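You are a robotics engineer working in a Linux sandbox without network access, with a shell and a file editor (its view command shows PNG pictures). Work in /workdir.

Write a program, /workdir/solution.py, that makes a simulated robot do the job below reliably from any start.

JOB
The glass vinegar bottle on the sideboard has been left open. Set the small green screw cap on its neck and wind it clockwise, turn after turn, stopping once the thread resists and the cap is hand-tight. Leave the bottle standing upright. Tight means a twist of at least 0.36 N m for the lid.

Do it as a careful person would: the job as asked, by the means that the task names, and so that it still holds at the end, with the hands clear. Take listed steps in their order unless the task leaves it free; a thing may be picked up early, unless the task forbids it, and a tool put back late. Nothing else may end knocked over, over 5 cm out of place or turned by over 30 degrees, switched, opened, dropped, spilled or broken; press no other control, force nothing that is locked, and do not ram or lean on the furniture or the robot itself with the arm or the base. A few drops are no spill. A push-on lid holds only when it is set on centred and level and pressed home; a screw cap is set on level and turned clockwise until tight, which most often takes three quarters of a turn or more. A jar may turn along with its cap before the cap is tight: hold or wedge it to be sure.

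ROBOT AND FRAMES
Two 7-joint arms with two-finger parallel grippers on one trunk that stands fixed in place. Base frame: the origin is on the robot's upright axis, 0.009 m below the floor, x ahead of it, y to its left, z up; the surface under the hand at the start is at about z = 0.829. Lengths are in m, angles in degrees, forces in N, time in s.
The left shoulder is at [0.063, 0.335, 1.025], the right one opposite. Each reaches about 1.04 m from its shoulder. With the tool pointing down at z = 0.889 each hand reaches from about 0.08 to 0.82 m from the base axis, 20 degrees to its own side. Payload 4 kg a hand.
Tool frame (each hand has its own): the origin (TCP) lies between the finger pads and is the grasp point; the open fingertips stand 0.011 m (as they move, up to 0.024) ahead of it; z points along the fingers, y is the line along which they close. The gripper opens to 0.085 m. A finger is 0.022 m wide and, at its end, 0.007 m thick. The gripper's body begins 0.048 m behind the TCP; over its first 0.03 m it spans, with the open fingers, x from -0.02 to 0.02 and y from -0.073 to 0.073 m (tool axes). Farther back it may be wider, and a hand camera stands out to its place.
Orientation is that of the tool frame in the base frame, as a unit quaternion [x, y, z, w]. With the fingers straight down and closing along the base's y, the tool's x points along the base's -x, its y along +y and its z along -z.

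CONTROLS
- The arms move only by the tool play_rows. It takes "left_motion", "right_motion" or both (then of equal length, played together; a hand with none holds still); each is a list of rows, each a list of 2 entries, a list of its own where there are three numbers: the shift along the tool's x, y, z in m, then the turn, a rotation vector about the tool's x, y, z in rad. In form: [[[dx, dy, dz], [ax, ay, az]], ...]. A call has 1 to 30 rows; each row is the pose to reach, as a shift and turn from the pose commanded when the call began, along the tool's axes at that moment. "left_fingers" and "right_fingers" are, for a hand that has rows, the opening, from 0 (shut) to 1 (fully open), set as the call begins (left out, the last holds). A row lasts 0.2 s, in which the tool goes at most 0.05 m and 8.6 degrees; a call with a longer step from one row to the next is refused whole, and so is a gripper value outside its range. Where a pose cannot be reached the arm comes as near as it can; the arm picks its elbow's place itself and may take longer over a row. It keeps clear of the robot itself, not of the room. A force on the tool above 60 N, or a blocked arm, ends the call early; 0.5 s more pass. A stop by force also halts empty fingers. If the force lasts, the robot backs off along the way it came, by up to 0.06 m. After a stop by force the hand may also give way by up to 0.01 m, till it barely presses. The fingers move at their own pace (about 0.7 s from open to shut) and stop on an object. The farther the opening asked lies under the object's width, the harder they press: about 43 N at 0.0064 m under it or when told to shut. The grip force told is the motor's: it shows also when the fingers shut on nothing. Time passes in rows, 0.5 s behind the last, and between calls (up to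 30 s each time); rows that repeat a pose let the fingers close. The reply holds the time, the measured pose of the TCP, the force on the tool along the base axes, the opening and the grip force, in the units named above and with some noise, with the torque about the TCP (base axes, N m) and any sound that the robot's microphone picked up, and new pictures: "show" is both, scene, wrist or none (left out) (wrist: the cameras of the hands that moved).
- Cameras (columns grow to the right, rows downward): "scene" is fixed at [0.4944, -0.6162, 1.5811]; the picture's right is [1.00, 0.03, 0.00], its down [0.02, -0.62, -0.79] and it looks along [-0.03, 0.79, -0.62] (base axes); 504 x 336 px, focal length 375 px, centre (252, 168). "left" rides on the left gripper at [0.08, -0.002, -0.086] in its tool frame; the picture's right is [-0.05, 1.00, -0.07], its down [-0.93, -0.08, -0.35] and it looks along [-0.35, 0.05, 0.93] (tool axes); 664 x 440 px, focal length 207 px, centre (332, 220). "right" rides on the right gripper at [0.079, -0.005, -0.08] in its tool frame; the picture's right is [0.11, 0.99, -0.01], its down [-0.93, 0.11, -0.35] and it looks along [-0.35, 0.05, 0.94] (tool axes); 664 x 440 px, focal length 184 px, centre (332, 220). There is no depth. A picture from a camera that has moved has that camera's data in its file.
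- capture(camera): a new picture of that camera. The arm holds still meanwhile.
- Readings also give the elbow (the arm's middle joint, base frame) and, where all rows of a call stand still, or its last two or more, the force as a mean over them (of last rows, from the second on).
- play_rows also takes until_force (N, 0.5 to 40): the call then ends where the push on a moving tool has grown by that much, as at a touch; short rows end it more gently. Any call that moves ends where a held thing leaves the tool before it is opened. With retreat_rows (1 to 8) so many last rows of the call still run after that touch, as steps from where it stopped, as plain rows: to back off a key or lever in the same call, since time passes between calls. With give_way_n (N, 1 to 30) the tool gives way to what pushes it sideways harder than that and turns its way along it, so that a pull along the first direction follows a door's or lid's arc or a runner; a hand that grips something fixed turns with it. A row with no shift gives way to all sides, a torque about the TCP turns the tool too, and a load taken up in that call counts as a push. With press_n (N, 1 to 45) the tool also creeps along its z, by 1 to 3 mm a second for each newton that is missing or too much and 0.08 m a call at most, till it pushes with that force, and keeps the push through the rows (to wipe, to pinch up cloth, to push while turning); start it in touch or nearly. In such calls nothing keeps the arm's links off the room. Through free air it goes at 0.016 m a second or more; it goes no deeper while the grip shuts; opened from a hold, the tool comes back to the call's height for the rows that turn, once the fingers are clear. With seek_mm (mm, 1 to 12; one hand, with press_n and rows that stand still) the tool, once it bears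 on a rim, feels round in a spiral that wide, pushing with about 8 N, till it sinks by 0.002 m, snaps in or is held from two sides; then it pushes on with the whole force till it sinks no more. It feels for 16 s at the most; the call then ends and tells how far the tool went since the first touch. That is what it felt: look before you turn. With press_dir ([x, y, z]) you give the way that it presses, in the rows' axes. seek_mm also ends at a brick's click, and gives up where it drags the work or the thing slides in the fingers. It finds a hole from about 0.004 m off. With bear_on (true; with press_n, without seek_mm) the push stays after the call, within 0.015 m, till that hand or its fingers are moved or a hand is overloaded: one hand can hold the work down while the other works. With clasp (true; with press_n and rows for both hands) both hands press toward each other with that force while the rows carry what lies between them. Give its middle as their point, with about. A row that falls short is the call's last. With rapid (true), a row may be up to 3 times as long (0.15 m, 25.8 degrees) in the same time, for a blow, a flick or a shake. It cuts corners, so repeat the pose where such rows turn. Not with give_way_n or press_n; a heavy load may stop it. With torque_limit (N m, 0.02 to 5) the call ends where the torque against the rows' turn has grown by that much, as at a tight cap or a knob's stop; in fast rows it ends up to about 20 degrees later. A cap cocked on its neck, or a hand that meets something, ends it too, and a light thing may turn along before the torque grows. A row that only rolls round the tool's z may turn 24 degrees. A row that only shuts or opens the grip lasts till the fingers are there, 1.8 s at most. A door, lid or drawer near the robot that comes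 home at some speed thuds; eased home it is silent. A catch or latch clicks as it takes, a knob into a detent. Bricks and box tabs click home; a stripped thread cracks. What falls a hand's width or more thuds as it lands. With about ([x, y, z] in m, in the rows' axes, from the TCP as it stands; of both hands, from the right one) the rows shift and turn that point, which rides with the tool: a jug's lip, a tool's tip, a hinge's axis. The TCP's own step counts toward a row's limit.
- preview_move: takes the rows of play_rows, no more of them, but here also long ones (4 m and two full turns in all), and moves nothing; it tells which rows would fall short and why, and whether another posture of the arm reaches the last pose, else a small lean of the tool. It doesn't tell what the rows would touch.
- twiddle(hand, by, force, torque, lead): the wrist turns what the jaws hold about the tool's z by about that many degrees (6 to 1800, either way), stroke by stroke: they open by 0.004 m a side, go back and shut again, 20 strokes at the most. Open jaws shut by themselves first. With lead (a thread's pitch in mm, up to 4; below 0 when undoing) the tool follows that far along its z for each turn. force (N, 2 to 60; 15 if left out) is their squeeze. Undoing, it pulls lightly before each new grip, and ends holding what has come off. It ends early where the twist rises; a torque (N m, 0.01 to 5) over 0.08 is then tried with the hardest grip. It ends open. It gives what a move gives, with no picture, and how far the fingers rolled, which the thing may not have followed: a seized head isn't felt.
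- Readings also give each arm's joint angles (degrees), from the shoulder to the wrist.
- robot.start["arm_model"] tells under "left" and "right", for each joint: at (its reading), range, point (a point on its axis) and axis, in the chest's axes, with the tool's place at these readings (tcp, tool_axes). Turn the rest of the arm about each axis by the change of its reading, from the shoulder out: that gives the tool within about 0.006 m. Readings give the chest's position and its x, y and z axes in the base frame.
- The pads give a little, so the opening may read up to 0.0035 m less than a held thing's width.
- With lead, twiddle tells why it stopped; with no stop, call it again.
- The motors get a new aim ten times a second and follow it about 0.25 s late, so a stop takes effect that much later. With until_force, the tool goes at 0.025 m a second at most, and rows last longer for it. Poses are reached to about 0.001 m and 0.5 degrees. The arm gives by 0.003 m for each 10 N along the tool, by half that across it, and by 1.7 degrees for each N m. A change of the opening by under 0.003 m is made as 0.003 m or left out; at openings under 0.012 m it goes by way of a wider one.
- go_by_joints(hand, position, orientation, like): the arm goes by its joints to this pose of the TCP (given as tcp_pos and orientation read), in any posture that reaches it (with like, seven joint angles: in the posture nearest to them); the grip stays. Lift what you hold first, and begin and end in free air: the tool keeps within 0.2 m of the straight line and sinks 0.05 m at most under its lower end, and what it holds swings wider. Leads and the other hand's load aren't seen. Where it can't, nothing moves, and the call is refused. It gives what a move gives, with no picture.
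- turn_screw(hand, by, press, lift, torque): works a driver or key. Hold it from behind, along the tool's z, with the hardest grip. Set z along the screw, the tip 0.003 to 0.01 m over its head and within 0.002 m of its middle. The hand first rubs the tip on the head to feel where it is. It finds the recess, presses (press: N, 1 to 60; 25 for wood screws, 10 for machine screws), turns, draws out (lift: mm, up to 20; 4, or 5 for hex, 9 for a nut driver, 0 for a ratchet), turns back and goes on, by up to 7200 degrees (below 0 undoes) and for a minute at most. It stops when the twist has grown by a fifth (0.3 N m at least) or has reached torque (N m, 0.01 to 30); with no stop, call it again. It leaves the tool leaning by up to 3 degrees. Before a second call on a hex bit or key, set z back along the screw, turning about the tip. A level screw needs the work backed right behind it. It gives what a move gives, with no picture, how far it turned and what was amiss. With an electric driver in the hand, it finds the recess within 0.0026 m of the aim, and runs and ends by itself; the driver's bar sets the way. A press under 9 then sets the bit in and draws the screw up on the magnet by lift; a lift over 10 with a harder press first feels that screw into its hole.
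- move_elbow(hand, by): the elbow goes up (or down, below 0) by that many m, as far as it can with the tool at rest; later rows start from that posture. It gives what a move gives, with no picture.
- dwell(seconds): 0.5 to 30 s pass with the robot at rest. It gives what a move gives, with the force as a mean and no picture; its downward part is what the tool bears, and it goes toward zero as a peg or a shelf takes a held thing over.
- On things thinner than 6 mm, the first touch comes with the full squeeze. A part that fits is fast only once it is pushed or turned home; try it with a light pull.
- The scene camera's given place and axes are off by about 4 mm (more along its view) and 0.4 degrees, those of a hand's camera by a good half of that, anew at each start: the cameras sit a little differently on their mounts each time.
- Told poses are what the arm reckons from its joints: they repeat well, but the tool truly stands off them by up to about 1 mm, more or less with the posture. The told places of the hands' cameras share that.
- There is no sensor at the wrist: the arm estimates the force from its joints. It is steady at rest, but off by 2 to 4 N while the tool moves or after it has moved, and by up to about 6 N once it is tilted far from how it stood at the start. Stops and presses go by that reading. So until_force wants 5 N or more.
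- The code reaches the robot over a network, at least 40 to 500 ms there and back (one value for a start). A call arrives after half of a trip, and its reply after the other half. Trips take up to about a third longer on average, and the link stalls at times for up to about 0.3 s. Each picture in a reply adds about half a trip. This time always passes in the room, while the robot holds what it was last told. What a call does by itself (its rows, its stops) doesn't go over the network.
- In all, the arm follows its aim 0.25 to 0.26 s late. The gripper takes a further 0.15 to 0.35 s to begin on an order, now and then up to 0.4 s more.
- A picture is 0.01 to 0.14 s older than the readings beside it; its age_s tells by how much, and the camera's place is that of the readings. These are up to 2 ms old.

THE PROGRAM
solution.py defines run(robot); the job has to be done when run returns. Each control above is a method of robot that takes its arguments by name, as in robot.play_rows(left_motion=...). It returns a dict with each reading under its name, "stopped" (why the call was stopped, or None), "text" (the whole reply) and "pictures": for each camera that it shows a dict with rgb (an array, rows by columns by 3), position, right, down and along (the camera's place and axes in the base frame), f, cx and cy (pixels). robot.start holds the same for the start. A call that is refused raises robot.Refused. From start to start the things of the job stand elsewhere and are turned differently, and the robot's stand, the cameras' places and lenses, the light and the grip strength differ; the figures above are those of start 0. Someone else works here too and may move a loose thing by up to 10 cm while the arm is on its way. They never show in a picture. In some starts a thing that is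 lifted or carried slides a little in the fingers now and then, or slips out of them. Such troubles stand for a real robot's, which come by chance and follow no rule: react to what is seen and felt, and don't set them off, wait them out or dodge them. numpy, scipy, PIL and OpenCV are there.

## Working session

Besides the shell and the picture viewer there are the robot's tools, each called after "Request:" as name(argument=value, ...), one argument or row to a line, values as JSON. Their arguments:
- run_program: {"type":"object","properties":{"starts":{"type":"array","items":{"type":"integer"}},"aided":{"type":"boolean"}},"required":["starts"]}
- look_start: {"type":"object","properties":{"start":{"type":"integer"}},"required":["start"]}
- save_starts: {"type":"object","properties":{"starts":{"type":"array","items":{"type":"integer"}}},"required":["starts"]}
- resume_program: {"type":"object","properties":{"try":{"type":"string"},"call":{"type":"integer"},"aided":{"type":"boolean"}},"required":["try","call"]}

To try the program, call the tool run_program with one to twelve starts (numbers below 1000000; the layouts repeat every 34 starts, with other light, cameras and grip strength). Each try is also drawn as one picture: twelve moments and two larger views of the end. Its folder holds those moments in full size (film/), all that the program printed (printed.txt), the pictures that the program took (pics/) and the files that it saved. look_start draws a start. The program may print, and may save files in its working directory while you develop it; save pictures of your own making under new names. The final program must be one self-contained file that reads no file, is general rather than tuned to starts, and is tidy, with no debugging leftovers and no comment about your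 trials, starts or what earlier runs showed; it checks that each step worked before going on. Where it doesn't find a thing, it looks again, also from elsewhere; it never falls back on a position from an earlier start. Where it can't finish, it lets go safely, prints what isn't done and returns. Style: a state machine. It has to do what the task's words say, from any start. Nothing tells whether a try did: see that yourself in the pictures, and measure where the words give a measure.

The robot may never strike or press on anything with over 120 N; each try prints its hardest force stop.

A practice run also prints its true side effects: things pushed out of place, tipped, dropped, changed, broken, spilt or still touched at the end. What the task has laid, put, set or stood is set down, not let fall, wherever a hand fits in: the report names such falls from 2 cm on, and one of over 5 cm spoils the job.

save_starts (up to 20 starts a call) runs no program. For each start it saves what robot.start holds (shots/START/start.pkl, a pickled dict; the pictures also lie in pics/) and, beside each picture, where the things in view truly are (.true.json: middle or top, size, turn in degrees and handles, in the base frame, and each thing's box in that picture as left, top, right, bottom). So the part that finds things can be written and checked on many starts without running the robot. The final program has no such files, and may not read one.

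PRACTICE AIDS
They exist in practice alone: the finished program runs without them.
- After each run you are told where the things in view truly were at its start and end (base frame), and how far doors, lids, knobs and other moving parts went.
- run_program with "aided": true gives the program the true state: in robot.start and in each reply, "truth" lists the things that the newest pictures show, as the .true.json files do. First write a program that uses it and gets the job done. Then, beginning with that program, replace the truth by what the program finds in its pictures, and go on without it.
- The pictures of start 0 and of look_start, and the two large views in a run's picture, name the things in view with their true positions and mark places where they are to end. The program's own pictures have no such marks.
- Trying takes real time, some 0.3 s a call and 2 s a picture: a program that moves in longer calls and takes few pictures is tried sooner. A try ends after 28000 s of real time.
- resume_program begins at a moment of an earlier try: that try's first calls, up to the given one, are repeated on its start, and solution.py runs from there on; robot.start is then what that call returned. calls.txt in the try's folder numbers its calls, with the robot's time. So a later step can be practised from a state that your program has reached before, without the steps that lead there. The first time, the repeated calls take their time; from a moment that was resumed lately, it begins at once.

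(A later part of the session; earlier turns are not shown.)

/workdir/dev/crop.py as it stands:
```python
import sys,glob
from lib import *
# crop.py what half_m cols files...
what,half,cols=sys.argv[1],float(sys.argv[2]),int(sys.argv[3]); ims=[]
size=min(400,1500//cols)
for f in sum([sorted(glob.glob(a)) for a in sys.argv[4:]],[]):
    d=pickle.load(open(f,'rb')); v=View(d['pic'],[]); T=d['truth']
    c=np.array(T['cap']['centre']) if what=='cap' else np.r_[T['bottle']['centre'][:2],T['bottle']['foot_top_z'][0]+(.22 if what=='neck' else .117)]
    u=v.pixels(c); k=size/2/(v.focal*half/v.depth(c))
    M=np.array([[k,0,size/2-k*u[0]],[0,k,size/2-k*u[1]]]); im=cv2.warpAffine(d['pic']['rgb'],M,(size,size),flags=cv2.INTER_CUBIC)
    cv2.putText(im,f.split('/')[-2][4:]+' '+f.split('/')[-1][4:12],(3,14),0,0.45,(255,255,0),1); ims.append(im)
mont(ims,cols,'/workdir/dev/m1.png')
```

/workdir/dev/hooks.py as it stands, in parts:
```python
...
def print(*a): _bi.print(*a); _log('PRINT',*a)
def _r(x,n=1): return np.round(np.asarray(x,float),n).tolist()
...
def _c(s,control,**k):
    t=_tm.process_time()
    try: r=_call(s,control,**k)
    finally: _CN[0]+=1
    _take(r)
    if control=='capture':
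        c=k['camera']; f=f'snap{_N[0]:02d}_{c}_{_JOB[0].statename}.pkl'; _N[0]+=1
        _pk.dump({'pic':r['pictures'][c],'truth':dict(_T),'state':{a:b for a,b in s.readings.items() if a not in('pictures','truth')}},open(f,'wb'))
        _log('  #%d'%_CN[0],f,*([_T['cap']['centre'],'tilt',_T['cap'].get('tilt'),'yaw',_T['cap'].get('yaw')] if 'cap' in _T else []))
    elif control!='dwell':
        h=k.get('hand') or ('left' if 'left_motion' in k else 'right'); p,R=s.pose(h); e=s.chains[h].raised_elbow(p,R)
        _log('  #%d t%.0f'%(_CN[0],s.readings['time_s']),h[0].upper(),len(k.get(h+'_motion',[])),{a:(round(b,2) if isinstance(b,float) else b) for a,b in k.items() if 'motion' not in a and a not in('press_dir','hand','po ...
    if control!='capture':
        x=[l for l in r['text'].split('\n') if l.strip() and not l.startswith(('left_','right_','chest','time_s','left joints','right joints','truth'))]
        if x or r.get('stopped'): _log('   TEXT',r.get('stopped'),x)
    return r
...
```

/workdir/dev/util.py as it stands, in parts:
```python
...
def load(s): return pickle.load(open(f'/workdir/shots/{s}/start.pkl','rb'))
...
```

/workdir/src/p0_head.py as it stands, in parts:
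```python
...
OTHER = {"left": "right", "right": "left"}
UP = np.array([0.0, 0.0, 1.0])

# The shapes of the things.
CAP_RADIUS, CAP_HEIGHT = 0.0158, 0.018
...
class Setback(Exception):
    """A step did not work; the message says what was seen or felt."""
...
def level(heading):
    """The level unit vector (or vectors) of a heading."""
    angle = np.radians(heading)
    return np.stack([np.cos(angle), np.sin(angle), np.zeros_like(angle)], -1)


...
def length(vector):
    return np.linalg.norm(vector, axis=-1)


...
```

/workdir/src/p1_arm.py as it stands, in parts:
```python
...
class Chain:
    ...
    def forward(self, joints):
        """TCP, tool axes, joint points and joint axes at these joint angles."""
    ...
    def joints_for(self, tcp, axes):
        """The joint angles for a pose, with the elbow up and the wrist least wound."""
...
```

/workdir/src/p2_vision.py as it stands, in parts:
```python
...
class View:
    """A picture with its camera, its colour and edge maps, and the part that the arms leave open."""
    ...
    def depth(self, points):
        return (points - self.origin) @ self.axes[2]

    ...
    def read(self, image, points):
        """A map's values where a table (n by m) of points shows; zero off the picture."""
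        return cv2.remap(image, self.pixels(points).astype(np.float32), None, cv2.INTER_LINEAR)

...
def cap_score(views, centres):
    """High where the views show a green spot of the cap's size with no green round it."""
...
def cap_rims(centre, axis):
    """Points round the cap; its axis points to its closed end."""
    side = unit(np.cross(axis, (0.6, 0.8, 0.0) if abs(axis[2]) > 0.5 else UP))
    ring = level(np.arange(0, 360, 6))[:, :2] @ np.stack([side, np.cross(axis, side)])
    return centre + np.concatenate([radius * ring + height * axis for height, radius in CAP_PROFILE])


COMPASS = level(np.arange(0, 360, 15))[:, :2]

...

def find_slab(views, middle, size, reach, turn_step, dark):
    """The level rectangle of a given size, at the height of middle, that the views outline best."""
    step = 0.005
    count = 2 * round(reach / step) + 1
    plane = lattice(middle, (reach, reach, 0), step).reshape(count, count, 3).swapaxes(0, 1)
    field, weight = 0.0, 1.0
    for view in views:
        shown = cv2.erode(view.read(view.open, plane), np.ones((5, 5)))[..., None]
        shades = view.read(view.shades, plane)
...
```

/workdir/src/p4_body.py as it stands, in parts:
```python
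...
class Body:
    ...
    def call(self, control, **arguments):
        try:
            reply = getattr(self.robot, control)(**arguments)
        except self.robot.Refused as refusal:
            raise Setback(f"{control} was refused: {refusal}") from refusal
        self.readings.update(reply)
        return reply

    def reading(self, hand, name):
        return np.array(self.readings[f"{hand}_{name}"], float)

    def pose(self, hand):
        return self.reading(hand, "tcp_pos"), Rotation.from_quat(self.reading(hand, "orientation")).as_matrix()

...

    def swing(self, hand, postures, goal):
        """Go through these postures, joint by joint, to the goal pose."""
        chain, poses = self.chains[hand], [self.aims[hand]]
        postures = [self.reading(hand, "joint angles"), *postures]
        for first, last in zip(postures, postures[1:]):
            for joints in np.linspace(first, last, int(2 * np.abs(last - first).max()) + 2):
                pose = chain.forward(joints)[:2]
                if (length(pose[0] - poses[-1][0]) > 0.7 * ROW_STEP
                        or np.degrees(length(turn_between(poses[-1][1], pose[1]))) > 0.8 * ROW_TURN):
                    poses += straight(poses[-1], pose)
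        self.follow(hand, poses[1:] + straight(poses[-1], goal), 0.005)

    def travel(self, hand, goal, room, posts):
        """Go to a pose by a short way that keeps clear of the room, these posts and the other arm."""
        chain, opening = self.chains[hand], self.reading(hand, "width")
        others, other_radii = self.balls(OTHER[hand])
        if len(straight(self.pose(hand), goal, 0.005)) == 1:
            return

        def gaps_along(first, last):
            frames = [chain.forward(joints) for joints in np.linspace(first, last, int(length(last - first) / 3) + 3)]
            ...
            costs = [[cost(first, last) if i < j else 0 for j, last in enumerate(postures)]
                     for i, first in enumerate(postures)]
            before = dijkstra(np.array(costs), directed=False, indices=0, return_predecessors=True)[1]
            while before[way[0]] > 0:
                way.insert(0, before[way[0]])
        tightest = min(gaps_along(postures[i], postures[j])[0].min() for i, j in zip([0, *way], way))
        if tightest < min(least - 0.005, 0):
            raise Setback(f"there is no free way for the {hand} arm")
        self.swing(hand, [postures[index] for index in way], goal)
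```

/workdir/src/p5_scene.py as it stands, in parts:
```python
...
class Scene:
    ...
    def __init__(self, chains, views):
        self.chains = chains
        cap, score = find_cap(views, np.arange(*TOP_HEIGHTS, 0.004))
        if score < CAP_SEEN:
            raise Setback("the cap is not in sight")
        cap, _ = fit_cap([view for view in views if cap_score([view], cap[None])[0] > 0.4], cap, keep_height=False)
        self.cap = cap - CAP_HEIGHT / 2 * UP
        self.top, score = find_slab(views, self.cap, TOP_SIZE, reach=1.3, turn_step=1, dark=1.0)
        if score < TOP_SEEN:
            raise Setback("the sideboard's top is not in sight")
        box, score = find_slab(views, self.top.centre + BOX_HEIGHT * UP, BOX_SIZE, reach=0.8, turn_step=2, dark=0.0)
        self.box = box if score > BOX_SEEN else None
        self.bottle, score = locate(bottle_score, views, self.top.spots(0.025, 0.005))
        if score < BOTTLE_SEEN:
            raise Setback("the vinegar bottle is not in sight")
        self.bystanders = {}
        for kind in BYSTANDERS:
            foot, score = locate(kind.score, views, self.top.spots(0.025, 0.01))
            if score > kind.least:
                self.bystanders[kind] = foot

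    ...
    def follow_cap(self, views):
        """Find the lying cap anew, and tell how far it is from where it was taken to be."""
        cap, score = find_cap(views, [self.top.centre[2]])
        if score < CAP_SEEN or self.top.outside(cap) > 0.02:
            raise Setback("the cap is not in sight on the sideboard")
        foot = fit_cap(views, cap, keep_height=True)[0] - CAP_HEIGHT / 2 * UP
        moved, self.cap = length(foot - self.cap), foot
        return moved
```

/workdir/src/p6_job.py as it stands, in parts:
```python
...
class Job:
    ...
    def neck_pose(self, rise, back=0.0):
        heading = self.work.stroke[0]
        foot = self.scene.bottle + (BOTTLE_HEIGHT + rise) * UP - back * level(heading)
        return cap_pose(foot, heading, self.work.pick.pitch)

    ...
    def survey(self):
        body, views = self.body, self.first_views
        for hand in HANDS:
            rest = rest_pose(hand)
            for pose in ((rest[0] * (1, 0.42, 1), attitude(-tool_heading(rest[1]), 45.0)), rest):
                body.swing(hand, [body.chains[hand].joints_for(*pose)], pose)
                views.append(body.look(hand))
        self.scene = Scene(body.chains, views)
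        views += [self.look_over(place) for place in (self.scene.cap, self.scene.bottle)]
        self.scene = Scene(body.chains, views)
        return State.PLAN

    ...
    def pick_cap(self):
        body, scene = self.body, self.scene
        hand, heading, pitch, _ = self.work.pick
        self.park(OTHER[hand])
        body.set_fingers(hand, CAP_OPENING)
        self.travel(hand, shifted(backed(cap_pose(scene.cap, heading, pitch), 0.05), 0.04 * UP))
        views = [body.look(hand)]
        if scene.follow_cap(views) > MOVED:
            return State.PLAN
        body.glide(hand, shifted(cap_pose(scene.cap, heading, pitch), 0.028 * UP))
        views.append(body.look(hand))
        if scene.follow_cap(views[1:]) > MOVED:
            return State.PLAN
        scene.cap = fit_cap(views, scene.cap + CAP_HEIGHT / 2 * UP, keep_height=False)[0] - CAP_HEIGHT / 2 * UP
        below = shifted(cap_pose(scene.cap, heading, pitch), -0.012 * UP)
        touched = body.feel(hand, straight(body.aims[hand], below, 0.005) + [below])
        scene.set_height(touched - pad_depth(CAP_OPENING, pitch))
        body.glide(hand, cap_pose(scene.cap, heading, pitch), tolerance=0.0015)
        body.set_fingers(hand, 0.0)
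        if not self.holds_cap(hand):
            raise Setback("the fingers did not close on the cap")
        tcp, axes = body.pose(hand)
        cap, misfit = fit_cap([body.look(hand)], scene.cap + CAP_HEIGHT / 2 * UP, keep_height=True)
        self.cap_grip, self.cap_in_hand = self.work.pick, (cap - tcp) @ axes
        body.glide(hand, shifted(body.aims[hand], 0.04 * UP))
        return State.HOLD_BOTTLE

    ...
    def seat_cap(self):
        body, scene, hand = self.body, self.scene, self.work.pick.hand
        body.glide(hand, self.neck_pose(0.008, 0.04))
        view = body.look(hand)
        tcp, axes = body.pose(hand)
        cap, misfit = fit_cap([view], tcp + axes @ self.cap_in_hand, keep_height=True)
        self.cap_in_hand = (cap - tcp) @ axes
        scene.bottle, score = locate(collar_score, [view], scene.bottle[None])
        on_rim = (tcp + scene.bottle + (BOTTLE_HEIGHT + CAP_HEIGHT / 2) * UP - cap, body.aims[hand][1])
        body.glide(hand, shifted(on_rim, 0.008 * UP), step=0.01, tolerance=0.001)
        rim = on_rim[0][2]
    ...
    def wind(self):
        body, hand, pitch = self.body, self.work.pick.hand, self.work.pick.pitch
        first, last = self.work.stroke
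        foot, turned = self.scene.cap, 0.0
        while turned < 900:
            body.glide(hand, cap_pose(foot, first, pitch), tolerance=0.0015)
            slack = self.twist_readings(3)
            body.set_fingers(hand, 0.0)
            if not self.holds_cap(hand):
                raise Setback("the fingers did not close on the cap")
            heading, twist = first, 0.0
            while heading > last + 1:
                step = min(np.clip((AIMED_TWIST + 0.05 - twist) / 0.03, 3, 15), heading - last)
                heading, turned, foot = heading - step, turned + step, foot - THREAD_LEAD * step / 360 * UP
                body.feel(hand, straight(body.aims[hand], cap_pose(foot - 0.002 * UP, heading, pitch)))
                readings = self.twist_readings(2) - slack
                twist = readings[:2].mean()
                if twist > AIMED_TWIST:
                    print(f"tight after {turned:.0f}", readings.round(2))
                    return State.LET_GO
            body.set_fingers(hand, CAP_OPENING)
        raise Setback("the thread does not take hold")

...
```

Request:
run_program(
  starts=[0,1,4],
  aided=true,
)

```text
start 0: the program ran to its end; ended at 258 s after 157 calls; force stops 0; side effects: none; picture: runs/015_start0/film.png
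truly, at the start (base frame, m): condiment bottle middle [0.708, 0.194, 0.946], turned 53.0 degrees; lid middle [0.607, 0.29, 1.039], turned 95.0 degrees; cereal bowl middle [0.432, 0.165, 0.863], turned 131.0 degrees; small spray bottle trigger middle [0.521, 0.447, 1.01], turned to -0.0 degrees (shut 0.0, open 20.0); lid middle [0.539, -0.19, 0.838], turned 90.0 degrees; water bottle middle [0.607, 0.29, 0.936], turned 95.0 degrees; small spray bottle middle [0.515, 0.417, 0.942], turned -100.0 degrees
truly, at the end (base frame, m): condiment bottle middle [0.709, 0.192, 0.946], turned 50.0 degrees; lid middle [0.607, 0.29, 1.039], turned 95.0 degrees; small spray bottle middle [0.515, 0.417, 0.942], turned -100.0 degrees; lid middle [0.709, 0.192, 1.057], turned -123.0 degrees; water bottle middle [0.607, 0.29, 0.936], turned 95.0 degrees; box lid middle [0.536, -0.547, 0.936], turned -48.0 degrees; cereal bowl middle [0.432, 0.165, 0.863], turned 131.0 degrees; shoe box middle [0.536, -0.547, 0.89], turned -48.0 degrees
truly, parts that move: small spray bottle trigger turns from 0 (shut) to 20 (open) degrees: -0 at the start, -0 to -0 on the way, -0 at the end; top sideboard drawer slides from 0 (shut) to 308 (open) mm: 0 at the start, 0 to 0 on the way, 0 at the end
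tight after 285 [0.92 0.98 0.97]

start 1: the program ran to its end; ended at 269 s after 155 calls; force stops 0; side effects: none; picture: runs/015_start1/film.png
truly, at the start (base frame, m): condiment bottle middle [0.867, -0.036, 0.934], turned -110.0 degrees; box lid middle [0.545, -0.365, 0.925], turned -130.0 degrees; shoe box middle [0.545, -0.365, 0.878], turned -130.0 degrees
truly, at the end (base frame, m): condiment bottle middle [0.866, -0.039, 0.934], turned -111.0 degrees; box lid middle [0.545, -0.365, 0.925], turned -130.0 degrees; shoe box middle [0.545, -0.365, 0.878], turned -130.0 degrees
truly, parts that move: top sideboard drawer slides from 0 (shut) to 308 (open) mm: 0 at the start, 0 to 0 on the way, 0 at the end
tight after 270 [0.57 0.73 0.34]

start 4: the program ran to its end; ended at 138 s after 61 calls; force stops 0; side effects: none; picture: runs/015_start4/film.png
truly, at the start (base frame, m): condiment bottle middle [0.497, 0.58, 0.934], turned 166.0 degrees; box lid middle [0.504, 0.2, 0.924], turned -64.0 degrees; shoe box middle [0.504, 0.2, 0.878], turned -64.0 degrees; rolled socks middle [0.544, -0.284, 0.9], turned -6.0 degrees; lid middle [0.508, 0.496, 0.826], turned 91.0 degrees
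truly, at the end (base frame, m): rolled socks middle [0.544, -0.284, 0.9], turned -6.0 degrees; water bottle middle [0.541, 0.968, 0.924], turned 133.0 degrees; rolled socks middle [0.546, -0.394, 0.887], turned 121.0 degrees; cereal bowl middle [0.43, 0.836, 0.851], turned 138.0 degrees; lid middle [0.514, 0.91, 0.827], turned 10.0 degrees
truly, parts that move: top sideboard drawer slides from 0 (shut) to 308 (open) mm: 0 at the start, 0 to 0 on the way, 0 at the end
HOLD_BOTTLE: the left arm stopped in row 18 (left hand): the held thing left the tool; the commanded pose is now the measured one
HOLD_BOTTLE: there is no free way for the right arm
RECOVER: the left arm stopped in row 15 (left hand): the held thing left the tool; the commanded pose is now the measured one
```

```bash
cd /workdir && grep -E "fit_cap|collar|twist" runs/015_start0/log.txt | tail -42 | tr '\n' ' ' | sed 's/  > twist_readings//g'; echo; grep -E "fit_cap|collar|twist" runs/015_start1/log.txt | tail -42 | tr '\n' ' '| sed 's/  > twist_readings//g'; echo; sed -n '/STATE plan/,$p' runs/015_start4/log.txt | cut -c1-125
```

```text
  > fit_cap n7 [0.538, -0.191, 0.8393] misfit 1.61 err [-1.0, -1.0, 1.3]   > fit_cap n8 [0.5373, -0.1907, 0.8398] misfit 1.63 err [-1.7, -0.7, 1.8]   > fit_cap n1 [0.5356, -0.1893, 0.8398] misfit 0.22 err [-3.4, 0.7, 1.8]   > fit_cap n1 [0.5359, -0.1899, 0.8398] misfit 0.21 err [-3.1, 0.1, 1.8]   > fit_cap n2 [0.5357, -0.1895, 0.8347] misfit 0.15 err [-3.3, 0.5, -3.3]   > fit_cap n1 [0.5346, -0.1919, 0.8385] misfit 0.93 err [-2.4, 0.1, 0.5]   > fit_cap n1 [0.6689, 0.1784, 1.0787] misfit 0.39 err [-2.1, -2.6, -0.3]   > locate collar_score n1 [0.7068, 0.1908, 0.8295] score 0.39 err [-2.2, -2.2, 0.5]   > fit_cap n1 [0.7077, 0.1892, 1.06] misfit 0.37 err [-2.3, -1.8, 0.0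]  [-17.44, -0.26, 0.05]  [-17.52, -0.36, 0.16]  [-17.47, -0.36, 0.26]  [-17.48, -0.29, 0.2]  [-17.48, -0.26, 0.14]  [-17.46, -0.24, -0.01]  [-17.46, -0.29, 0.06]  [-17.45, -0.26, 0.16]  [-17.48, -0.23, 0.11]  [-17.41, -0.03, 0.1]  [-17.43, -0.05, 0.1]  [-17.45, -0.06, 0.24]  [-17.51, -0.03, 0.08]  [-17.41, 0.02, 0.21]  [-17.46, -0.06, 0.14]  [-17.45, -0.04, 0.15]  [-17.49, -0.17, 0.15]  [-17.42, -0.09, 0.12]  [-17.45, -0.12, 0.14]  [-17.45, -0.22, 0.11]  [-17.51, -0.22, 0.11]  [-17.48, -0.26, 0.14]  [-17.25, 0.08, 0.5]  [-16.92, 0.42, 0.75]  [-16.95, 0.42, 0.86]  [-17.56, -0.21, 0.04]  [-16.64, 0.76, 1.01] 
  > fit_cap n7 [0.7487, -0.1055, 0.8326] misfit 2.19 err ?   > fit_cap n9 [0.7507, -0.1058, 0.8307] misfit 1.95 err [-1.3, 0.2, 3.7]   > fit_cap n1 [0.7508, -0.1061, 0.8307] misfit 0.24 err [-1.2, -0.1, 3.7]   > fit_cap n1 [0.7515, -0.1062, 0.8307] misfit 0.26 err [-0.5, -0.2, 3.7]   > fit_cap n2 [0.7527, -0.1064, 0.825] misfit 0.16 err [0.7, -0.4, -2.0]   > fit_cap n1 [0.751, -0.107, 0.8278] misfit 1.33 err [-1.0, 0.0, 0.8]   > fit_cap n1 [0.8317, -0.0632, 1.0689] misfit 2.40 err [5.7, -2.2, 1.9]   > locate collar_score n1 [0.8677, -0.0411, 0.8188] score 0.43 err [-0.3, -3.1, 0.8]   > fit_cap n1 [0.8662, -0.0403, 1.0507] misfit 0.24 err [0.2, -1.3, 1.7]  [14.7, 0.88, 0.15]  [14.71, 0.68, 0.2]  [14.72, 0.8, 0.2]  [14.75, 0.98, 0.09]  [14.72, 0.85, 0.18]  [14.71, 0.71, 0.1]  [14.72, 0.66, 0.16]  [14.73, 0.55, 0.18]  [14.71, 0.68, 0.05]  [14.81, 0.82, 0.32]  [14.71, 0.84, 0.04]  [14.71, 0.82, 0.12]  [14.67, 0.83, -0.0]  [14.76, 0.6, 0.02]  [14.66, 0.71, -0.1]  [14.75, 0.57, 0.44]  [14.7, 0.88, 0.06]  [14.75, 0.72, -0.21]  [14.71, 0.82, 0.28]  [14.74, 0.75, 0.02]  [14.73, 0.62, 0.39]  [14.76, 0.84, 0.1]  [14.9, 1.01, 0.2]  [15.21, 1.19, 0.45]  [15.31, 1.35, 0.72] 
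STATE plan #14
  > plan_better_place room 25 L-10/20/115 [0.497, 0.576, 0.82] -> L-10/20/115 [0.427, 0.581, 0.82]
  cpu 0.4
  > plan State.MOVE_BOTTLE room 14 pick L40/55/0 hold R60/20/95 stroke 55..10
STATE move_bottle #14
  #15 t38 L 1 {'left_fingers': 1.0} [0.379, 0.5532, 1.141] hd 9.8 p 45.1 w 85.2 F [1.7, 1.6, 1.7] elb 128 sp 62 [-2.0, -20.0,
  #16 t44 L 21  [0.4235, 0.589, 1.0176] hd -10.1 p 19.9 w 85.2 F [1.4, 3.2, 2.4] elb 105 sp 44 [-45.0, 30.0, 42.0, 129.0, 93.
  #17 snap06_left_move_bottle.pkl [0.508, 0.496, 0.826] tilt 0 yaw 91.0
  > locate bottle_score n1 [0.4943, 0.5791, 0.82] score 0.51 err [-2.7, -0.9, 3.0]
  #18 t46 L 4  [0.4206, 0.5917, 0.9621] hd -10.1 p 19.9 w 85.2 F [0.7, 2.9, 2.1] elb 126 sp 34 [-48.0, 40.0, 40.0, 131.0, 90.
  #19 snap07_left_move_bottle.pkl [0.508, 0.496, 0.826] tilt 0 yaw 91.0
  > locate bottle_score n2 [0.4927, 0.5794, 0.82] score 0.50 err [-4.3, -0.6, 3.0]
  #20 t48 L 9  [0.4934, 0.5791, 0.9353] hd -10.2 p 19.9 w 85.2 F [0.8, 3.0, 2.1] elb 118 sp 45 [-40.0, 44.0, 34.0, 129.0, 76.
  #21 t50 L 1 {'left_fingers': 0.0} [0.4935, 0.5795, 0.9354] hd -9.8 p 20.1 w 65.6 F [0.8, 4.4, 1.3] elb 118 sp 43 [-39.0, 44
   TRUTH moved bottle [0.498, 0.578, 0.934] -> [0.497, 0.578, 0.943] tilt 0
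  #22 t52 L 4  [0.4931, 0.579, 0.9442] hd -9.9 p 20.1 w 65.6 F [-1.3, 2.8, -6.6] elb 115 sp 44 [-39.0, 42.0, 35.0, 129.0, 77.
   TRUTH moved bottle [0.497, 0.578, 0.943] -> [0.432, 0.58, 0.942] tilt 0
  #23 t54 L 8  [0.4276, 0.5807, 0.9451] hd -10.1 p 20.1 w 65.2 F [3.1, 3.4, -4.4] elb 129 sp 23 [-47.0, 42.0, 38.0, 133.0, 87
   TRUTH moved bottle [0.432, 0.58, 0.942] -> [0.431, 0.58, 0.934] tilt 0
  #24 t56 L 6  [0.4272, 0.5811, 0.9374] hd -10.0 p 19.9 w 65.2 F [0.6, 2.3, 4.2] elb 130 sp 22 [-48.0, 44.0, 38.0, 133.0, 87.
  #25 t58 L 1 {'left_fingers': 1.0} [0.4274, 0.5811, 0.9376] hd -10.0 p 19.9 w 84.8 F [2.3, 2.0, 3.6] elb 130 sp 23 [-48.0, 4
  #26 t60 L 8  [0.3538, 0.594, 0.9622] hd -10.0 p 19.9 w 84.8 F [4.0, 2.8, 3.2] elb 137 sp 27 [-58.0, 40.0, 43.0, 132.0, 101.
  cpu 0.8
STATE plan #26
  cpu 0.0
  > plan State.PICK_CAP room 32 pick L65/75/0 hold R55/20/75 stroke 55..10
STATE pick_cap #26
  #27 t62 L 1 {'left_fingers': 0.59} [0.3536, 0.5942, 0.9623] hd -10.0 p 20.0 w 50.0 F [4.1, 2.8, 3.1] elb 137 sp 28 [-58.0, 
  #28 t70 L 30  [0.5196, 0.6003, 1.126] hd 66.0 p 62.0 w 50.0 F [1.7, 5.3, 1.2] elb 301 sp 85 [27.0, 51.0, 112.0, 82.0, 126.0
  #29 t73 L 13  [0.5045, 0.4829, 0.9355] hd 65.0 p 74.7 w 50.0 F [2.9, 2.5, 0.2] elb 422 sp 121 [33.0, 75.0, 117.0, 104.0, 10
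  #30 snap08_left_pick_cap.pkl [0.508, 0.496, 0.826] tilt 0 yaw 91.0
  > find_cap n1 [0.5151, 0.4983, 0.829] score 0.59 err [7.1, 2.3, 3.0]
  > fit_cap n1 [0.511, 0.4965, 0.829] misfit 0.36 err [3.0, 0.5, 3.0]
  #31 t75 L 5  [0.5127, 0.4993, 0.8757] hd 65.1 p 74.8 w 50.0 F [1.7, 0.6, 1.1] elb 427 sp 139 [31.0, 81.0, 111.0, 107.0, 102
  #32 snap09_left_pick_cap.pkl [0.508, 0.496, 0.826] tilt 0 yaw 91.0
  > find_cap n1 [0.5062, 0.4937, 0.829] score 0.59 err [-1.8, -2.3, 3.0]
  > fit_cap n1 [0.5105, 0.4964, 0.829] misfit 0.45 err [2.5, 0.4, 3.0]
  > fit_cap n2 [0.5106, 0.4961, 0.8277] misfit 0.40 err [2.6, 0.1, 1.7]
  #33 t78 L 10  [0.5124, 0.4986, 0.84] hd 65.1 p 74.6 w 50.4 F [3.1, 0.1, 11.5] elb 432 sp 151 [31.0, 84.0, 108.0, 109.0, 98.
  #34 t79 L 2  [0.5123, 0.4984, 0.845] hd 65.0 p 74.7 w 50.0 F [2.1, 0.2, -0.7] elb 430 sp 149 [31.0, 83.0, 108.0, 109.0, 99.
  #35 t81 L 1 {'left_fingers': 0.0} [0.5123, 0.4984, 0.8452] hd 65.0 p 74.7 w 30.8 F [2.4, 0.1, -0.7] elb 430 sp 149 [31.0, 8
  #36 snap10_left_pick_cap.pkl [0.51, 0.495, 0.826] tilt 0 yaw 92.0
  > fit_cap n1 [0.5107, 0.496, 0.8267] misfit 1.24 err [0.7, 1.0, 0.7]
  #37 t82 L 4  [0.5122, 0.4984, 0.8852] hd 65.0 p 74.7 w 30.8 F [0.9, 2.4, -0.8] elb 425 sp 137 [31.0, 80.0, 112.0, 106.0, 10
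  cpu 0.6
STATE hold_bottle #37
  #38 t83 R 1 {'right_fingers': 1.0} [0.4505, -0.3402, 1.2499] hd -8.0 p 45.1 w 85.2 F [-2.0, -0.2, 0.5] elb 99 sp 25 [44.0, 
  #39 t88 L 30  [0.5767, 0.8221, 1.0686] hd 67.4 p 28.9 w 0.0 F [1.9, 3.9, 0.3] elb 408 sp 162 [8.0, 79.0, 115.0, 96.0, 74.0,
   TEXT stopped in row 18 (left hand): the held thing left the tool; the commanded pose is now the measured one ['heard: thud
  cpu 0.3
PRINT HOLD_BOTTLE: the left arm stopped in row 18 (left hand): the held thing left the tool; the commanded pose is now the me
STATE recover #39
  #40 t90 L 1 {'left_fingers': 0.59} [0.5769, 0.8219, 1.0687] hd 67.3 p 28.8 w 50.4 F [1.9, 4.1, 0.2] elb 409 sp 162 [8.0, 79
  #41 t91 L 4  [0.5772, 0.8218, 1.1095] hd 67.4 p 28.7 w 50.4 F [0.7, 2.1, 0.3] elb 394 sp 161 [7.0, 75.0, 118.0, 92.0, 78.0,
  #42 t96 L 22  [0.4925, 0.7373, 1.1378] hd 45.1 p 45.0 w 50.4 F [1.0, 4.0, 1.4] elb 370 sp 156 [7.0, 58.0, 121.0, 97.0, 90.0
  #43 snap11_left_recover.pkl [0.668, 0.876, 0.826] tilt 0 yaw 75.0
  #44 t102 L 21  [0.3669, 0.4773, 1.1375] hd 60.0 p 45.0 w 50.4 F [1.1, 3.3, -0.9] elb 521 sp 52 [57.0, 65.0, 154.0, 119.0, 1
  #45 snap12_left_recover.pkl [0.668, 0.876, 0.826] tilt 0 yaw 75.0
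  #46 snap13_scene_recover.pkl [0.668, 0.876, 0.826] tilt 0 yaw 75.0
  > locate bottle_score n3 [0.43, 0.5742, 0.8177] score 0.35 err [-1.0, -5.8, 0.7]
  > find_cap n3 [0.6734, 0.8781, 0.8267] score 0.74 err [5.4, 2.1, 0.7]
  > fit_cap n3 [0.6731, 0.8783, 0.8267] misfit 1.20 err [5.1, 2.3, 0.7]
  cpu 1.1
STATE plan #46
  cpu 0.0
  > plan State.PICK_CAP room 31 pick L20/45/0 hold R55/20/75 stroke 55..10
STATE pick_cap #46
  #47 t103 L 1 {'left_fingers': 0.59} [0.367, 0.4774, 1.1375] hd 60.0 p 45.0 w 50.4 F [1.1, 3.4, -1.0] elb 521 sp 52 [57.0, 6
  #48 t111 L 30  [0.5406, 0.9728, 1.1398] hd 52.5 p 40.4 w 50.4 F [0.7, 3.8, -0.9] elb 211 sp 65 [-19.0, 61.0, 98.0, 54.0, 10
  #49 t115 L 19  [0.6338, 0.8644, 0.9193] hd 19.7 p 44.9 w 50.4 F [0.7, 4.1, 2.0] elb 213 sp 127 [-22.0, 66.0, 72.0, 73.0, 74
  #50 snap14_left_pick_cap.pkl [0.668, 0.876, 0.826] tilt 0 yaw 75.0
  > find_cap n1 [0.6668, 0.8728, 0.8267] score 0.59 err [-1.2, -3.2, 0.7]
  > fit_cap n1 [0.671, 0.8749, 0.8267] misfit 0.20 err [3.0, -1.1, 0.7]
  #51 t117 L 4  [0.6652, 0.8728, 0.8728] hd 19.7 p 44.9 w 50.4 F [2.4, 3.2, 0.7] elb 201 sp 108 [-23.0, 71.0, 69.0, 67.0, 71.
  #52 snap15_left_pick_cap.pkl [0.668, 0.876, 0.826] tilt 0 yaw 75.0
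  > find_cap n1 [0.6677, 0.8697, 0.8267] score 0.48 err [-0.3, -6.3, 0.7]
  > fit_cap n1 [0.6705, 0.8743, 0.8267] misfit 0.26 err [2.5, -1.7, 0.7]
  > fit_cap n2 [0.6706, 0.8745, 0.8281] misfit 0.32 err [2.6, -1.5, 2.1]
  #53 t120 L 9  [0.6652, 0.8731, 0.8386] hd 19.8 p 44.5 w 50.4 F [1.7, 4.8, 7.7] elb 205 sp 112 [-23.0, 74.0, 68.0, 69.0, 67.
  #54 t121 L 2  [0.665, 0.873, 0.8435] hd 19.8 p 44.9 w 50.4 F [1.6, 3.6, 2.2] elb 203 sp 111 [-23.0, 73.0, 68.0, 68.0, 68.0,
  #55 t122 L 1 {'left_fingers': 0.0} [0.6652, 0.8727, 0.8433] hd 20.0 p 44.9 w 31.2 F [1.9, 3.4, 3.0] elb 204 sp 111 [-23.0, 
  #56 snap16_left_pick_cap.pkl [0.669, 0.875, 0.826] tilt 0 yaw 75.0
  > fit_cap n1 [0.68, 0.8711, 0.8256] misfit 1.98 err [11.0, -3.9, -0.4]
  #57 t124 L 4  [0.6651, 0.8726, 0.8835] hd 20.0 p 44.9 w 31.2 F [3.1, 3.6, 0.9] elb 199 sp 108 [-23.0, 70.0, 69.0, 67.0, 72.
  cpu 0.7
STATE hold_bottle #57
  #58 t125 R 1 {'right_fingers': 1.0} [0.4505, -0.3402, 1.2499] hd -8.0 p 45.1 w 85.2 F [-1.6, 0.1, -0.8] elb 99 sp 25 [44.0,
  #59 t131 L 27  [0.3975, 0.5285, 1.1457] hd 55.0 p 45.0 w 31.2 F [2.3, 3.3, 0.1] elb 371 sp 62 [68.0, 46.0, 139.0, 117.0, 13
  cpu 0.6
PRINT HOLD_BOTTLE: there is no free way for the right arm
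STATE recover #59
  #60 t133 L 3  [0.3971, 0.5284, 1.1854] hd 55.0 p 44.9 w 31.2 F [3.5, 3.3, -1.3] elb 369 sp 61 [68.0, 45.0, 142.0, 110.0, 13
  #61 t138 L 26  [0.6358, 0.7796, 1.2102] hd 42.6 p 15.7 w 0.0 F [0.3, 4.4, 1.3] elb 152 sp 180 [11.0, 32.0, 67.0, 93.0, 66.0
   TEXT stopped in row 15 (left hand): the held thing left the tool; the commanded pose is now the measured one ['heard: thud
  cpu 0.1
PRINT RECOVER: the left arm stopped in row 15 (left hand): the held thing left the tool; the commanded pose is now the measur
END {'bottle': ([0.431, 0.58, 0.934], 0, 164.0), 'cap': ([0.515, 0.909, 0.827], 179, 16.0)}
```

View /workdir/runs/015_start4/film.png

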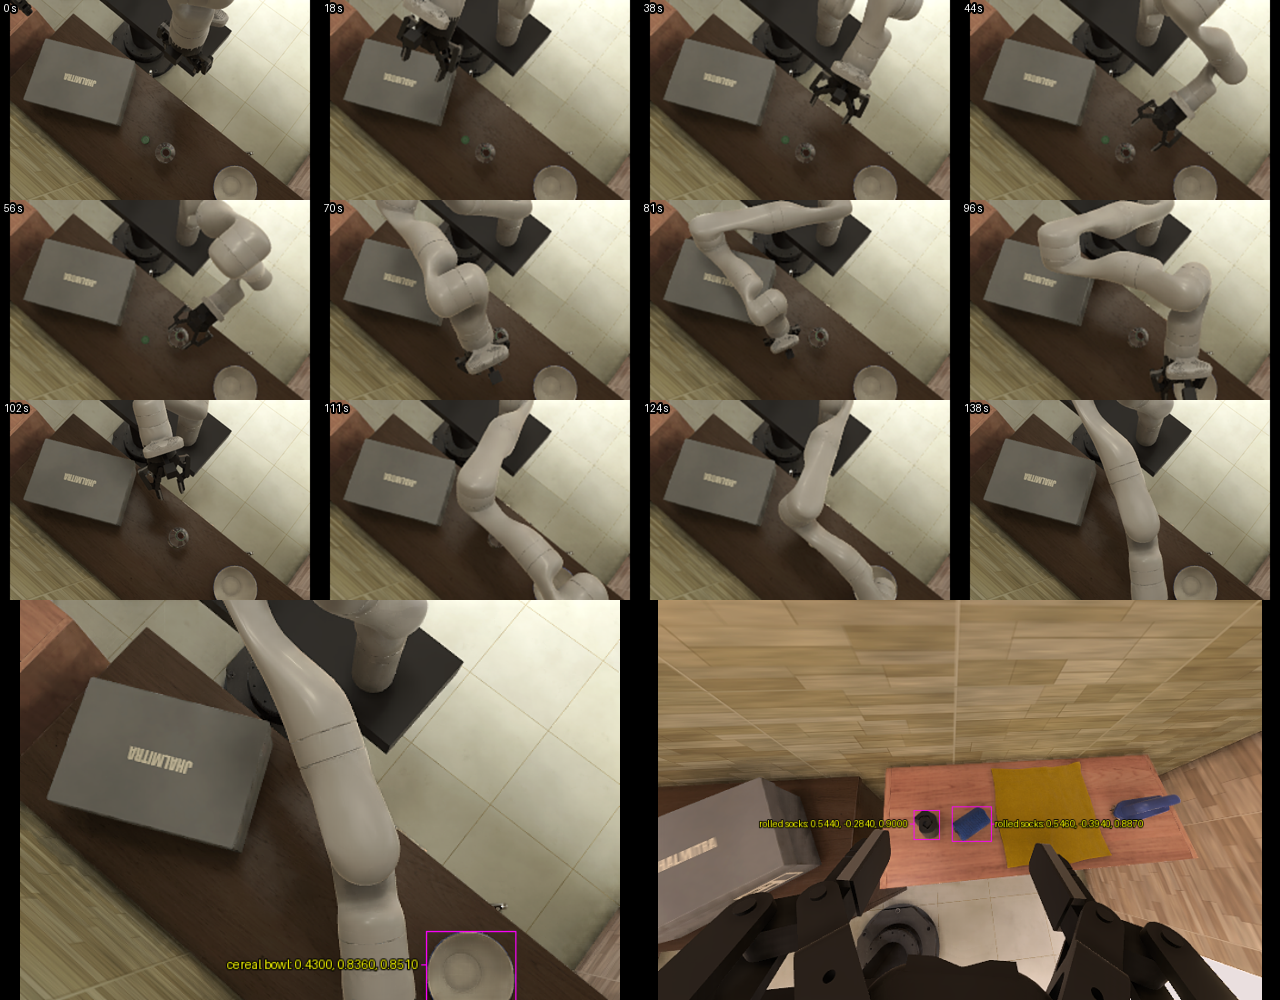

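```bash
cd /workdir/dev && sed -i "s|    cv2.putText(im,f.split|    if 'G' in what: im=np.hstack([im,np.repeat(cv2.warpAffine(np.clip(128+v.green*300,0,255).astype(np.uint8),M,(size,size),flags=cv2.INTER_CUBIC)[...,None],3,-1)])\n    cv2.putText(im,f.split|; s|if what=='cap'|if what[:3]=='cap'|; s|size=min(400,1500//cols)|size=min(300,1500//cols//(2 if 'G' in what else 1))|" crop.py && python3 crop.py capG 0.035 3 '../runs/015_start1/snap08*' '../runs/015_start1/snap1[23]*' '../runs/015_start4/snap1[056]*'
```

```text
(no output)
```

View /workdir/dev/m1.png

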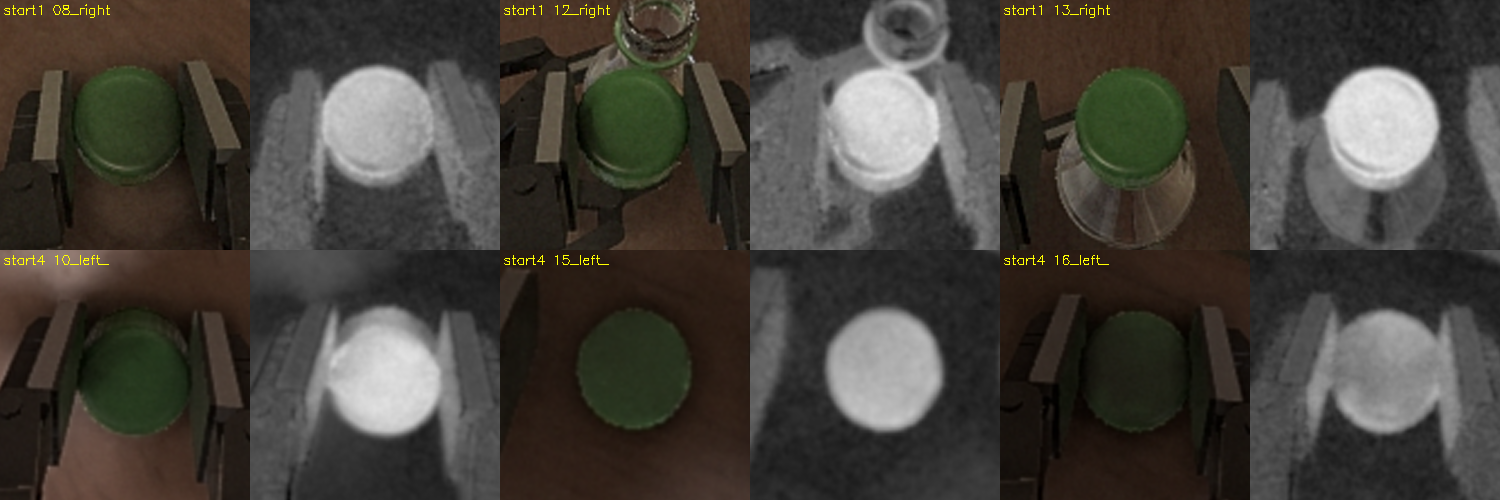

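```bash
cd /workdir && python3 - <<'E'
p='src/p2_vision.py'; s=open(p).read()
i=s.index('COMPASS ='); j=s.index('def find_slab')
s=s[:i]+'''COMPASS = level(np.arange(0, 360, 10))[:, :2]


def cap_outline(view, centre, axis):
    """The points (pixels) of the cap's outline that lie farthest in each compass direction."""
    pixels = view.pixels(cap_rims(centre, axis))
    return pixels[(pixels @ COMPASS.T).argmax(0)]


def green_border(view, outline, reach):
    """The points within reach (pixels) of an outline where the green ends, and how clearly it does."""
    rays = outline[:, None] + np.linspace(-reach, reach, 40)[:, None] * COMPASS[:, None]
    green = cv2.remap(view.green, rays.astype(np.float32), None, cv2.INTER_CUBIC)
    fall = np.maximum(-np.gradient(green, axis=1), 1e-4)[..., None] ** 3
    within, beyond = green[:, :10].mean(1), green[:, -10:].mean(1)
    return (fall * rays).sum(1) / fall.sum(1), np.clip((within - beyond) / 0.3, 0, 1) * (within > 0)


def fit_cap(views, centre, shifts, axis=UP, turns=()):
    """Fit the cap's outline to the views, shifting it along and turning it about the given vectors.

    Tells its middle, its axis and the mean misfit in m.
    """
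    shifts, turns = np.reshape(shifts, (-1, 3)), np.reshape(turns, (-1, 3))
    scales = [view.depth(centre) / view.focal for view in views]

    def placed(moves):
        turn = Rotation.from_rotvec(moves[len(shifts):] @ turns / CAP_RADIUS)
        return centre + moves[:len(shifts)] @ shifts, turn.apply(axis)

    def misfits(moves, borders):
        gaps = []
        for view, scale, (border, clear) in zip(views, scales, borders):
            gap = np.sum((cap_outline(view, *placed(moves)) - border) * COMPASS, -1) * scale
            gaps.append(clear * (gap - 0.7 * np.average(gap, weights=clear + 1e-6)))
        return np.concatenate([*gaps, 0.05 * moves])

    moves = np.zeros(len(shifts) + len(turns))
    for reach in (0.009, 0.005, 0.002):
        borders = [green_border(view, cap_outline(view, *placed(moves)), max(reach / scale, 3))
                   for view, scale in zip(views, scales)]
        fit = least_squares(misfits, moves, args=(borders,), loss="soft_l1", f_scale=3e-4, x_scale=1e-3, gtol=None)
        moves = fit.x
    clear = sum(clear.sum() for _, clear in borders)
    return *placed(moves), np.abs(fit.fun).sum() / clear if clear > len(COMPASS) / 4 else np.inf


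'''+s[j:]
open(p,'w').write(s)
p='src/p0_head.py'; s=open(p).read()
s=s.replace("UP = np.array([0.0, 0.0, 1.0])\n","UP = np.array([0.0, 0.0, 1.0])\nANY_WAY, SIDEWAYS = np.eye(3), np.eye(3)[:2]\n")
open(p,'w').write(s)
p='src/p5_scene.py'; s=open(p).read()
s=s.replace("cap, _ = fit_cap([view for view in views if cap_score([view], cap[None])[0] > 0.4], cap, keep_height=False)","cap = fit_cap([view for view in views if cap_score([view], cap[None])[0] > 0.25], cap, ANY_WAY)[0]")
s=s.replace("fit_cap(views, cap, keep_height=True)","fit_cap([view for view in views if cap_score([view], cap[None])[0] > 0.25], cap, SIDEWAYS)")
open(p,'w').write(s)
p='src/p6_job.py'; s=open(p).read()
s=s.replace("keep_height=True","SIDEWAYS").replace("keep_height=False","ANY_WAY").replace("cap, misfit = fit_cap","cap, _, misfit = fit_cap")
s=s.replace("foot, turned = self.scene.cap, 0.0","foot, turned, twist = self.scene.cap, 0.0, 0.0").replace("heading, twist = first, 0.0","heading = first").replace("twist = readings[:2].mean()","twist = readings[0]")
s=s.replace("self.neck_pose(0.008, 0.04)","self.neck_pose(0.008, 0.045)")
open(p,'w').write(s)
p='src/p4_body.py'; s=open(p).read()
i=s.index('    def swing'); j=s.index('    def travel')
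s=s[:i]+'''    def swing(self, hand, joints):
        """Go to a posture, joint by joint."""
        tcp, axes = self.chains[hand].forward(joints)[:2]
        stopped = self.call("go_by_joints", hand=hand, position=tcp.tolist(), like=joints.tolist(),
                            orientation=Rotation.from_matrix(axes).as_quat().tolist())["stopped"]
        self.aims[hand] = self.pose(hand)
        if stopped or length(self.aims[hand][0] - tcp) > 0.01:
            raise Setback(f"the {hand} arm {stopped or 'fell short'}")

'''+s[j:]
s=s.replace("        self.swing(hand, [postures[index] for index in way], goal)","        for index in way:\n            self.swing(hand, postures[index])")
open(p,'w').write(s)
p='src/p6_job.py'; s=open(p).read()
s=s.replace("body.swing(hand, [body.chains[hand].joints_for(*pose)], pose)","body.swing(hand, body.chains[hand].joints_for(*pose))")
open(p,'w').write(s)
p='dev/hooks.py'; s=open(p).read()
s=s.replace("_r(s.reading(h,'joint angles'),0))","s.reading(h,'joint angles').round().astype(int).tolist(),*(['like',np.round(k['like']).astype(int).tolist()] if 'like' in k and np.abs(k['like']-s.reading(h,'joint angles')).max()>5 else []))")
open(p,'w').write(s)
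E
cat > dev/t_fit.py <<'E'
from lib import *
import sys
for f in sum([sorted(glob.glob(a)) for a in sys.argv[1:]],[]):
    d=pickle.load(open(f,'rb')); v=View(d['pic'],[]); c=np.array(d['truth']['cap']['centre']); t=time.time()
    a=fit_cap([v],c+[.004,-.004,0],SIDEWAYS); b=fit_cap([v],c+[.004,-.004,0],ANY_WAY)
    print(f[8:],((a[0]-c)*1000).round(1),'%.2f'%(a[2]*1000),((b[0]-c)*1000).round(1),'%.2f'%(b[2]*1000),'%.2fs'%(time.time()-t))
E
cd dev; python3 t_fit.py '../runs/015*/snap*_cap.pkl'; cd ..; ./mk.sh dev/hooks.py
```

```text
015_start0/snap06_left_pick_cap.pkl [-3.3  0.6  0. ] 0.18 [-3.1  0.5 -4.1] 0.17 0.03s
015_start0/snap07_left_pick_cap.pkl [-3.3  0.1  0. ] 0.15 [-3.5  0.4 -3.3] 0.12 0.03s
015_start0/snap08_left_pick_cap.pkl [-2.8  0.8  0. ] 0.26 [-3.1  1.1 -3.9] 0.21 0.03s
015_start0/snap12_left_seat_cap.pkl [-2.5 -2.2  0. ] 0.34 [-3.1 -2.6 -6.1] 0.30 0.02s
015_start0/snap13_left_seat_cap.pkl [-2.5 -1.5  0. ] 0.33 [-3.3 -2.1 -8.9] 0.24 0.03s
015_start1/snap06_right_pick_cap.pkl [-0.  -0.4  0. ] 0.25 [ 0.6 -0.5 -1.7] 0.24 0.02s
015_start1/snap07_right_pick_cap.pkl [ 0.3 -0.5  0. ] 0.17 [ 1.  -0.6 -3.5] 0.15 0.02s
015_start1/snap08_right_pick_cap.pkl [ 0.1 -0.5  0. ] 0.22 [ 0.9 -0.6 -2.7] 0.23 0.03s
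015_start1/snap12_right_seat_cap.pkl [ 0.5 -1.6  0. ] 0.40 [ 2.  -0.6 -5.5] 0.27 0.02s
015_start1/snap13_right_seat_cap.pkl [ 0.9 -1.   0. ] 0.35 [ 1.9 -0.3 -4.2] 0.28 0.02s
015_start4/snap08_left_pick_cap.pkl [3. 0. 0.] 0.28 [ 2.5 -1.2 -6.8] 0.30 0.02s
015_start4/snap09_left_pick_cap.pkl [ 2.5 -0.2  0. ] 0.29 [ 1.9 -1.4 -3.1] 0.33 0.02s
015_start4/snap10_left_pick_cap.pkl [2.8 0.2 0. ] 0.30 [2.9 0.4 0.4] 0.31 0.02s
015_start4/snap14_left_pick_cap.pkl [ 2.9 -1.2  0. ] 0.18 [ 2.4 -1.4  2.7] 0.17 0.02s
015_start4/snap15_left_pick_cap.pkl [ 2.7 -1.5  0. ] 0.14 [ 2.7 -1.5 -0.7] 0.14 0.02s
015_start4/snap16_left_pick_cap.pkl [ 2.5 -2.   0. ] 0.15 [ 2.5 -1.9  0.3] 0.14 0.02s
1206 solution.py
```

Request:
run_program(
  starts=[4],
  aided=true,
)

```text
start 4: the program ran to its end; ended at 125 s after 62 calls; force stops 0; side effects: the hand isn't clear of pantry vinegar bottle/cap; picture: runs/016_start4/film.png
truly, at the start (base frame, m): condiment bottle middle [0.497, 0.58, 0.934], turned 166.0 degrees; box lid middle [0.504, 0.2, 0.924], turned -64.0 degrees; shoe box middle [0.504, 0.2, 0.878], turned -64.0 degrees; rolled socks middle [0.544, -0.284, 0.9], turned -6.0 degrees; lid middle [0.508, 0.496, 0.826], turned 91.0 degrees
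truly, at the end (base frame, m): condiment bottle middle [0.431, 0.575, 0.934], turned 161.0 degrees; lid middle [0.508, 0.496, 0.826], turned 91.0 degrees; top sideboard drawer middle [0.447, 0.584, 0.644], slid to 0.0 (shut 0.0, open 0.308); shoe box middle [0.504, 0.2, 0.878], turned -64.0 degrees; box lid middle [0.504, 0.2, 0.924], turned -64.0 degrees; cereal bowl middle [0.43, 0.836, 0.851], turned 138.0 degrees; rolled socks middle [0.544, -0.284, 0.9], turned -6.0 degrees; rolled socks middle [0.546, -0.394, 0.887], turned 121.0 degrees
truly, parts that move: top sideboard drawer slides from 0 (shut) to 308 (open) mm: 0 at the start, 0 to 0 on the way, 0 at the end
PICK_CAP: the left arm stopped in row 2 (left hand): the held thing left the tool; the commanded pose is now the measured one
PICK_CAP: the left arm stopped in row 2 (left hand): the held thing left the tool; the commanded pose is now the measured one
PICK_CAP: the left arm stopped in row 2 (left hand): the held thing left the tool; the commanded pose is now the measured one
```

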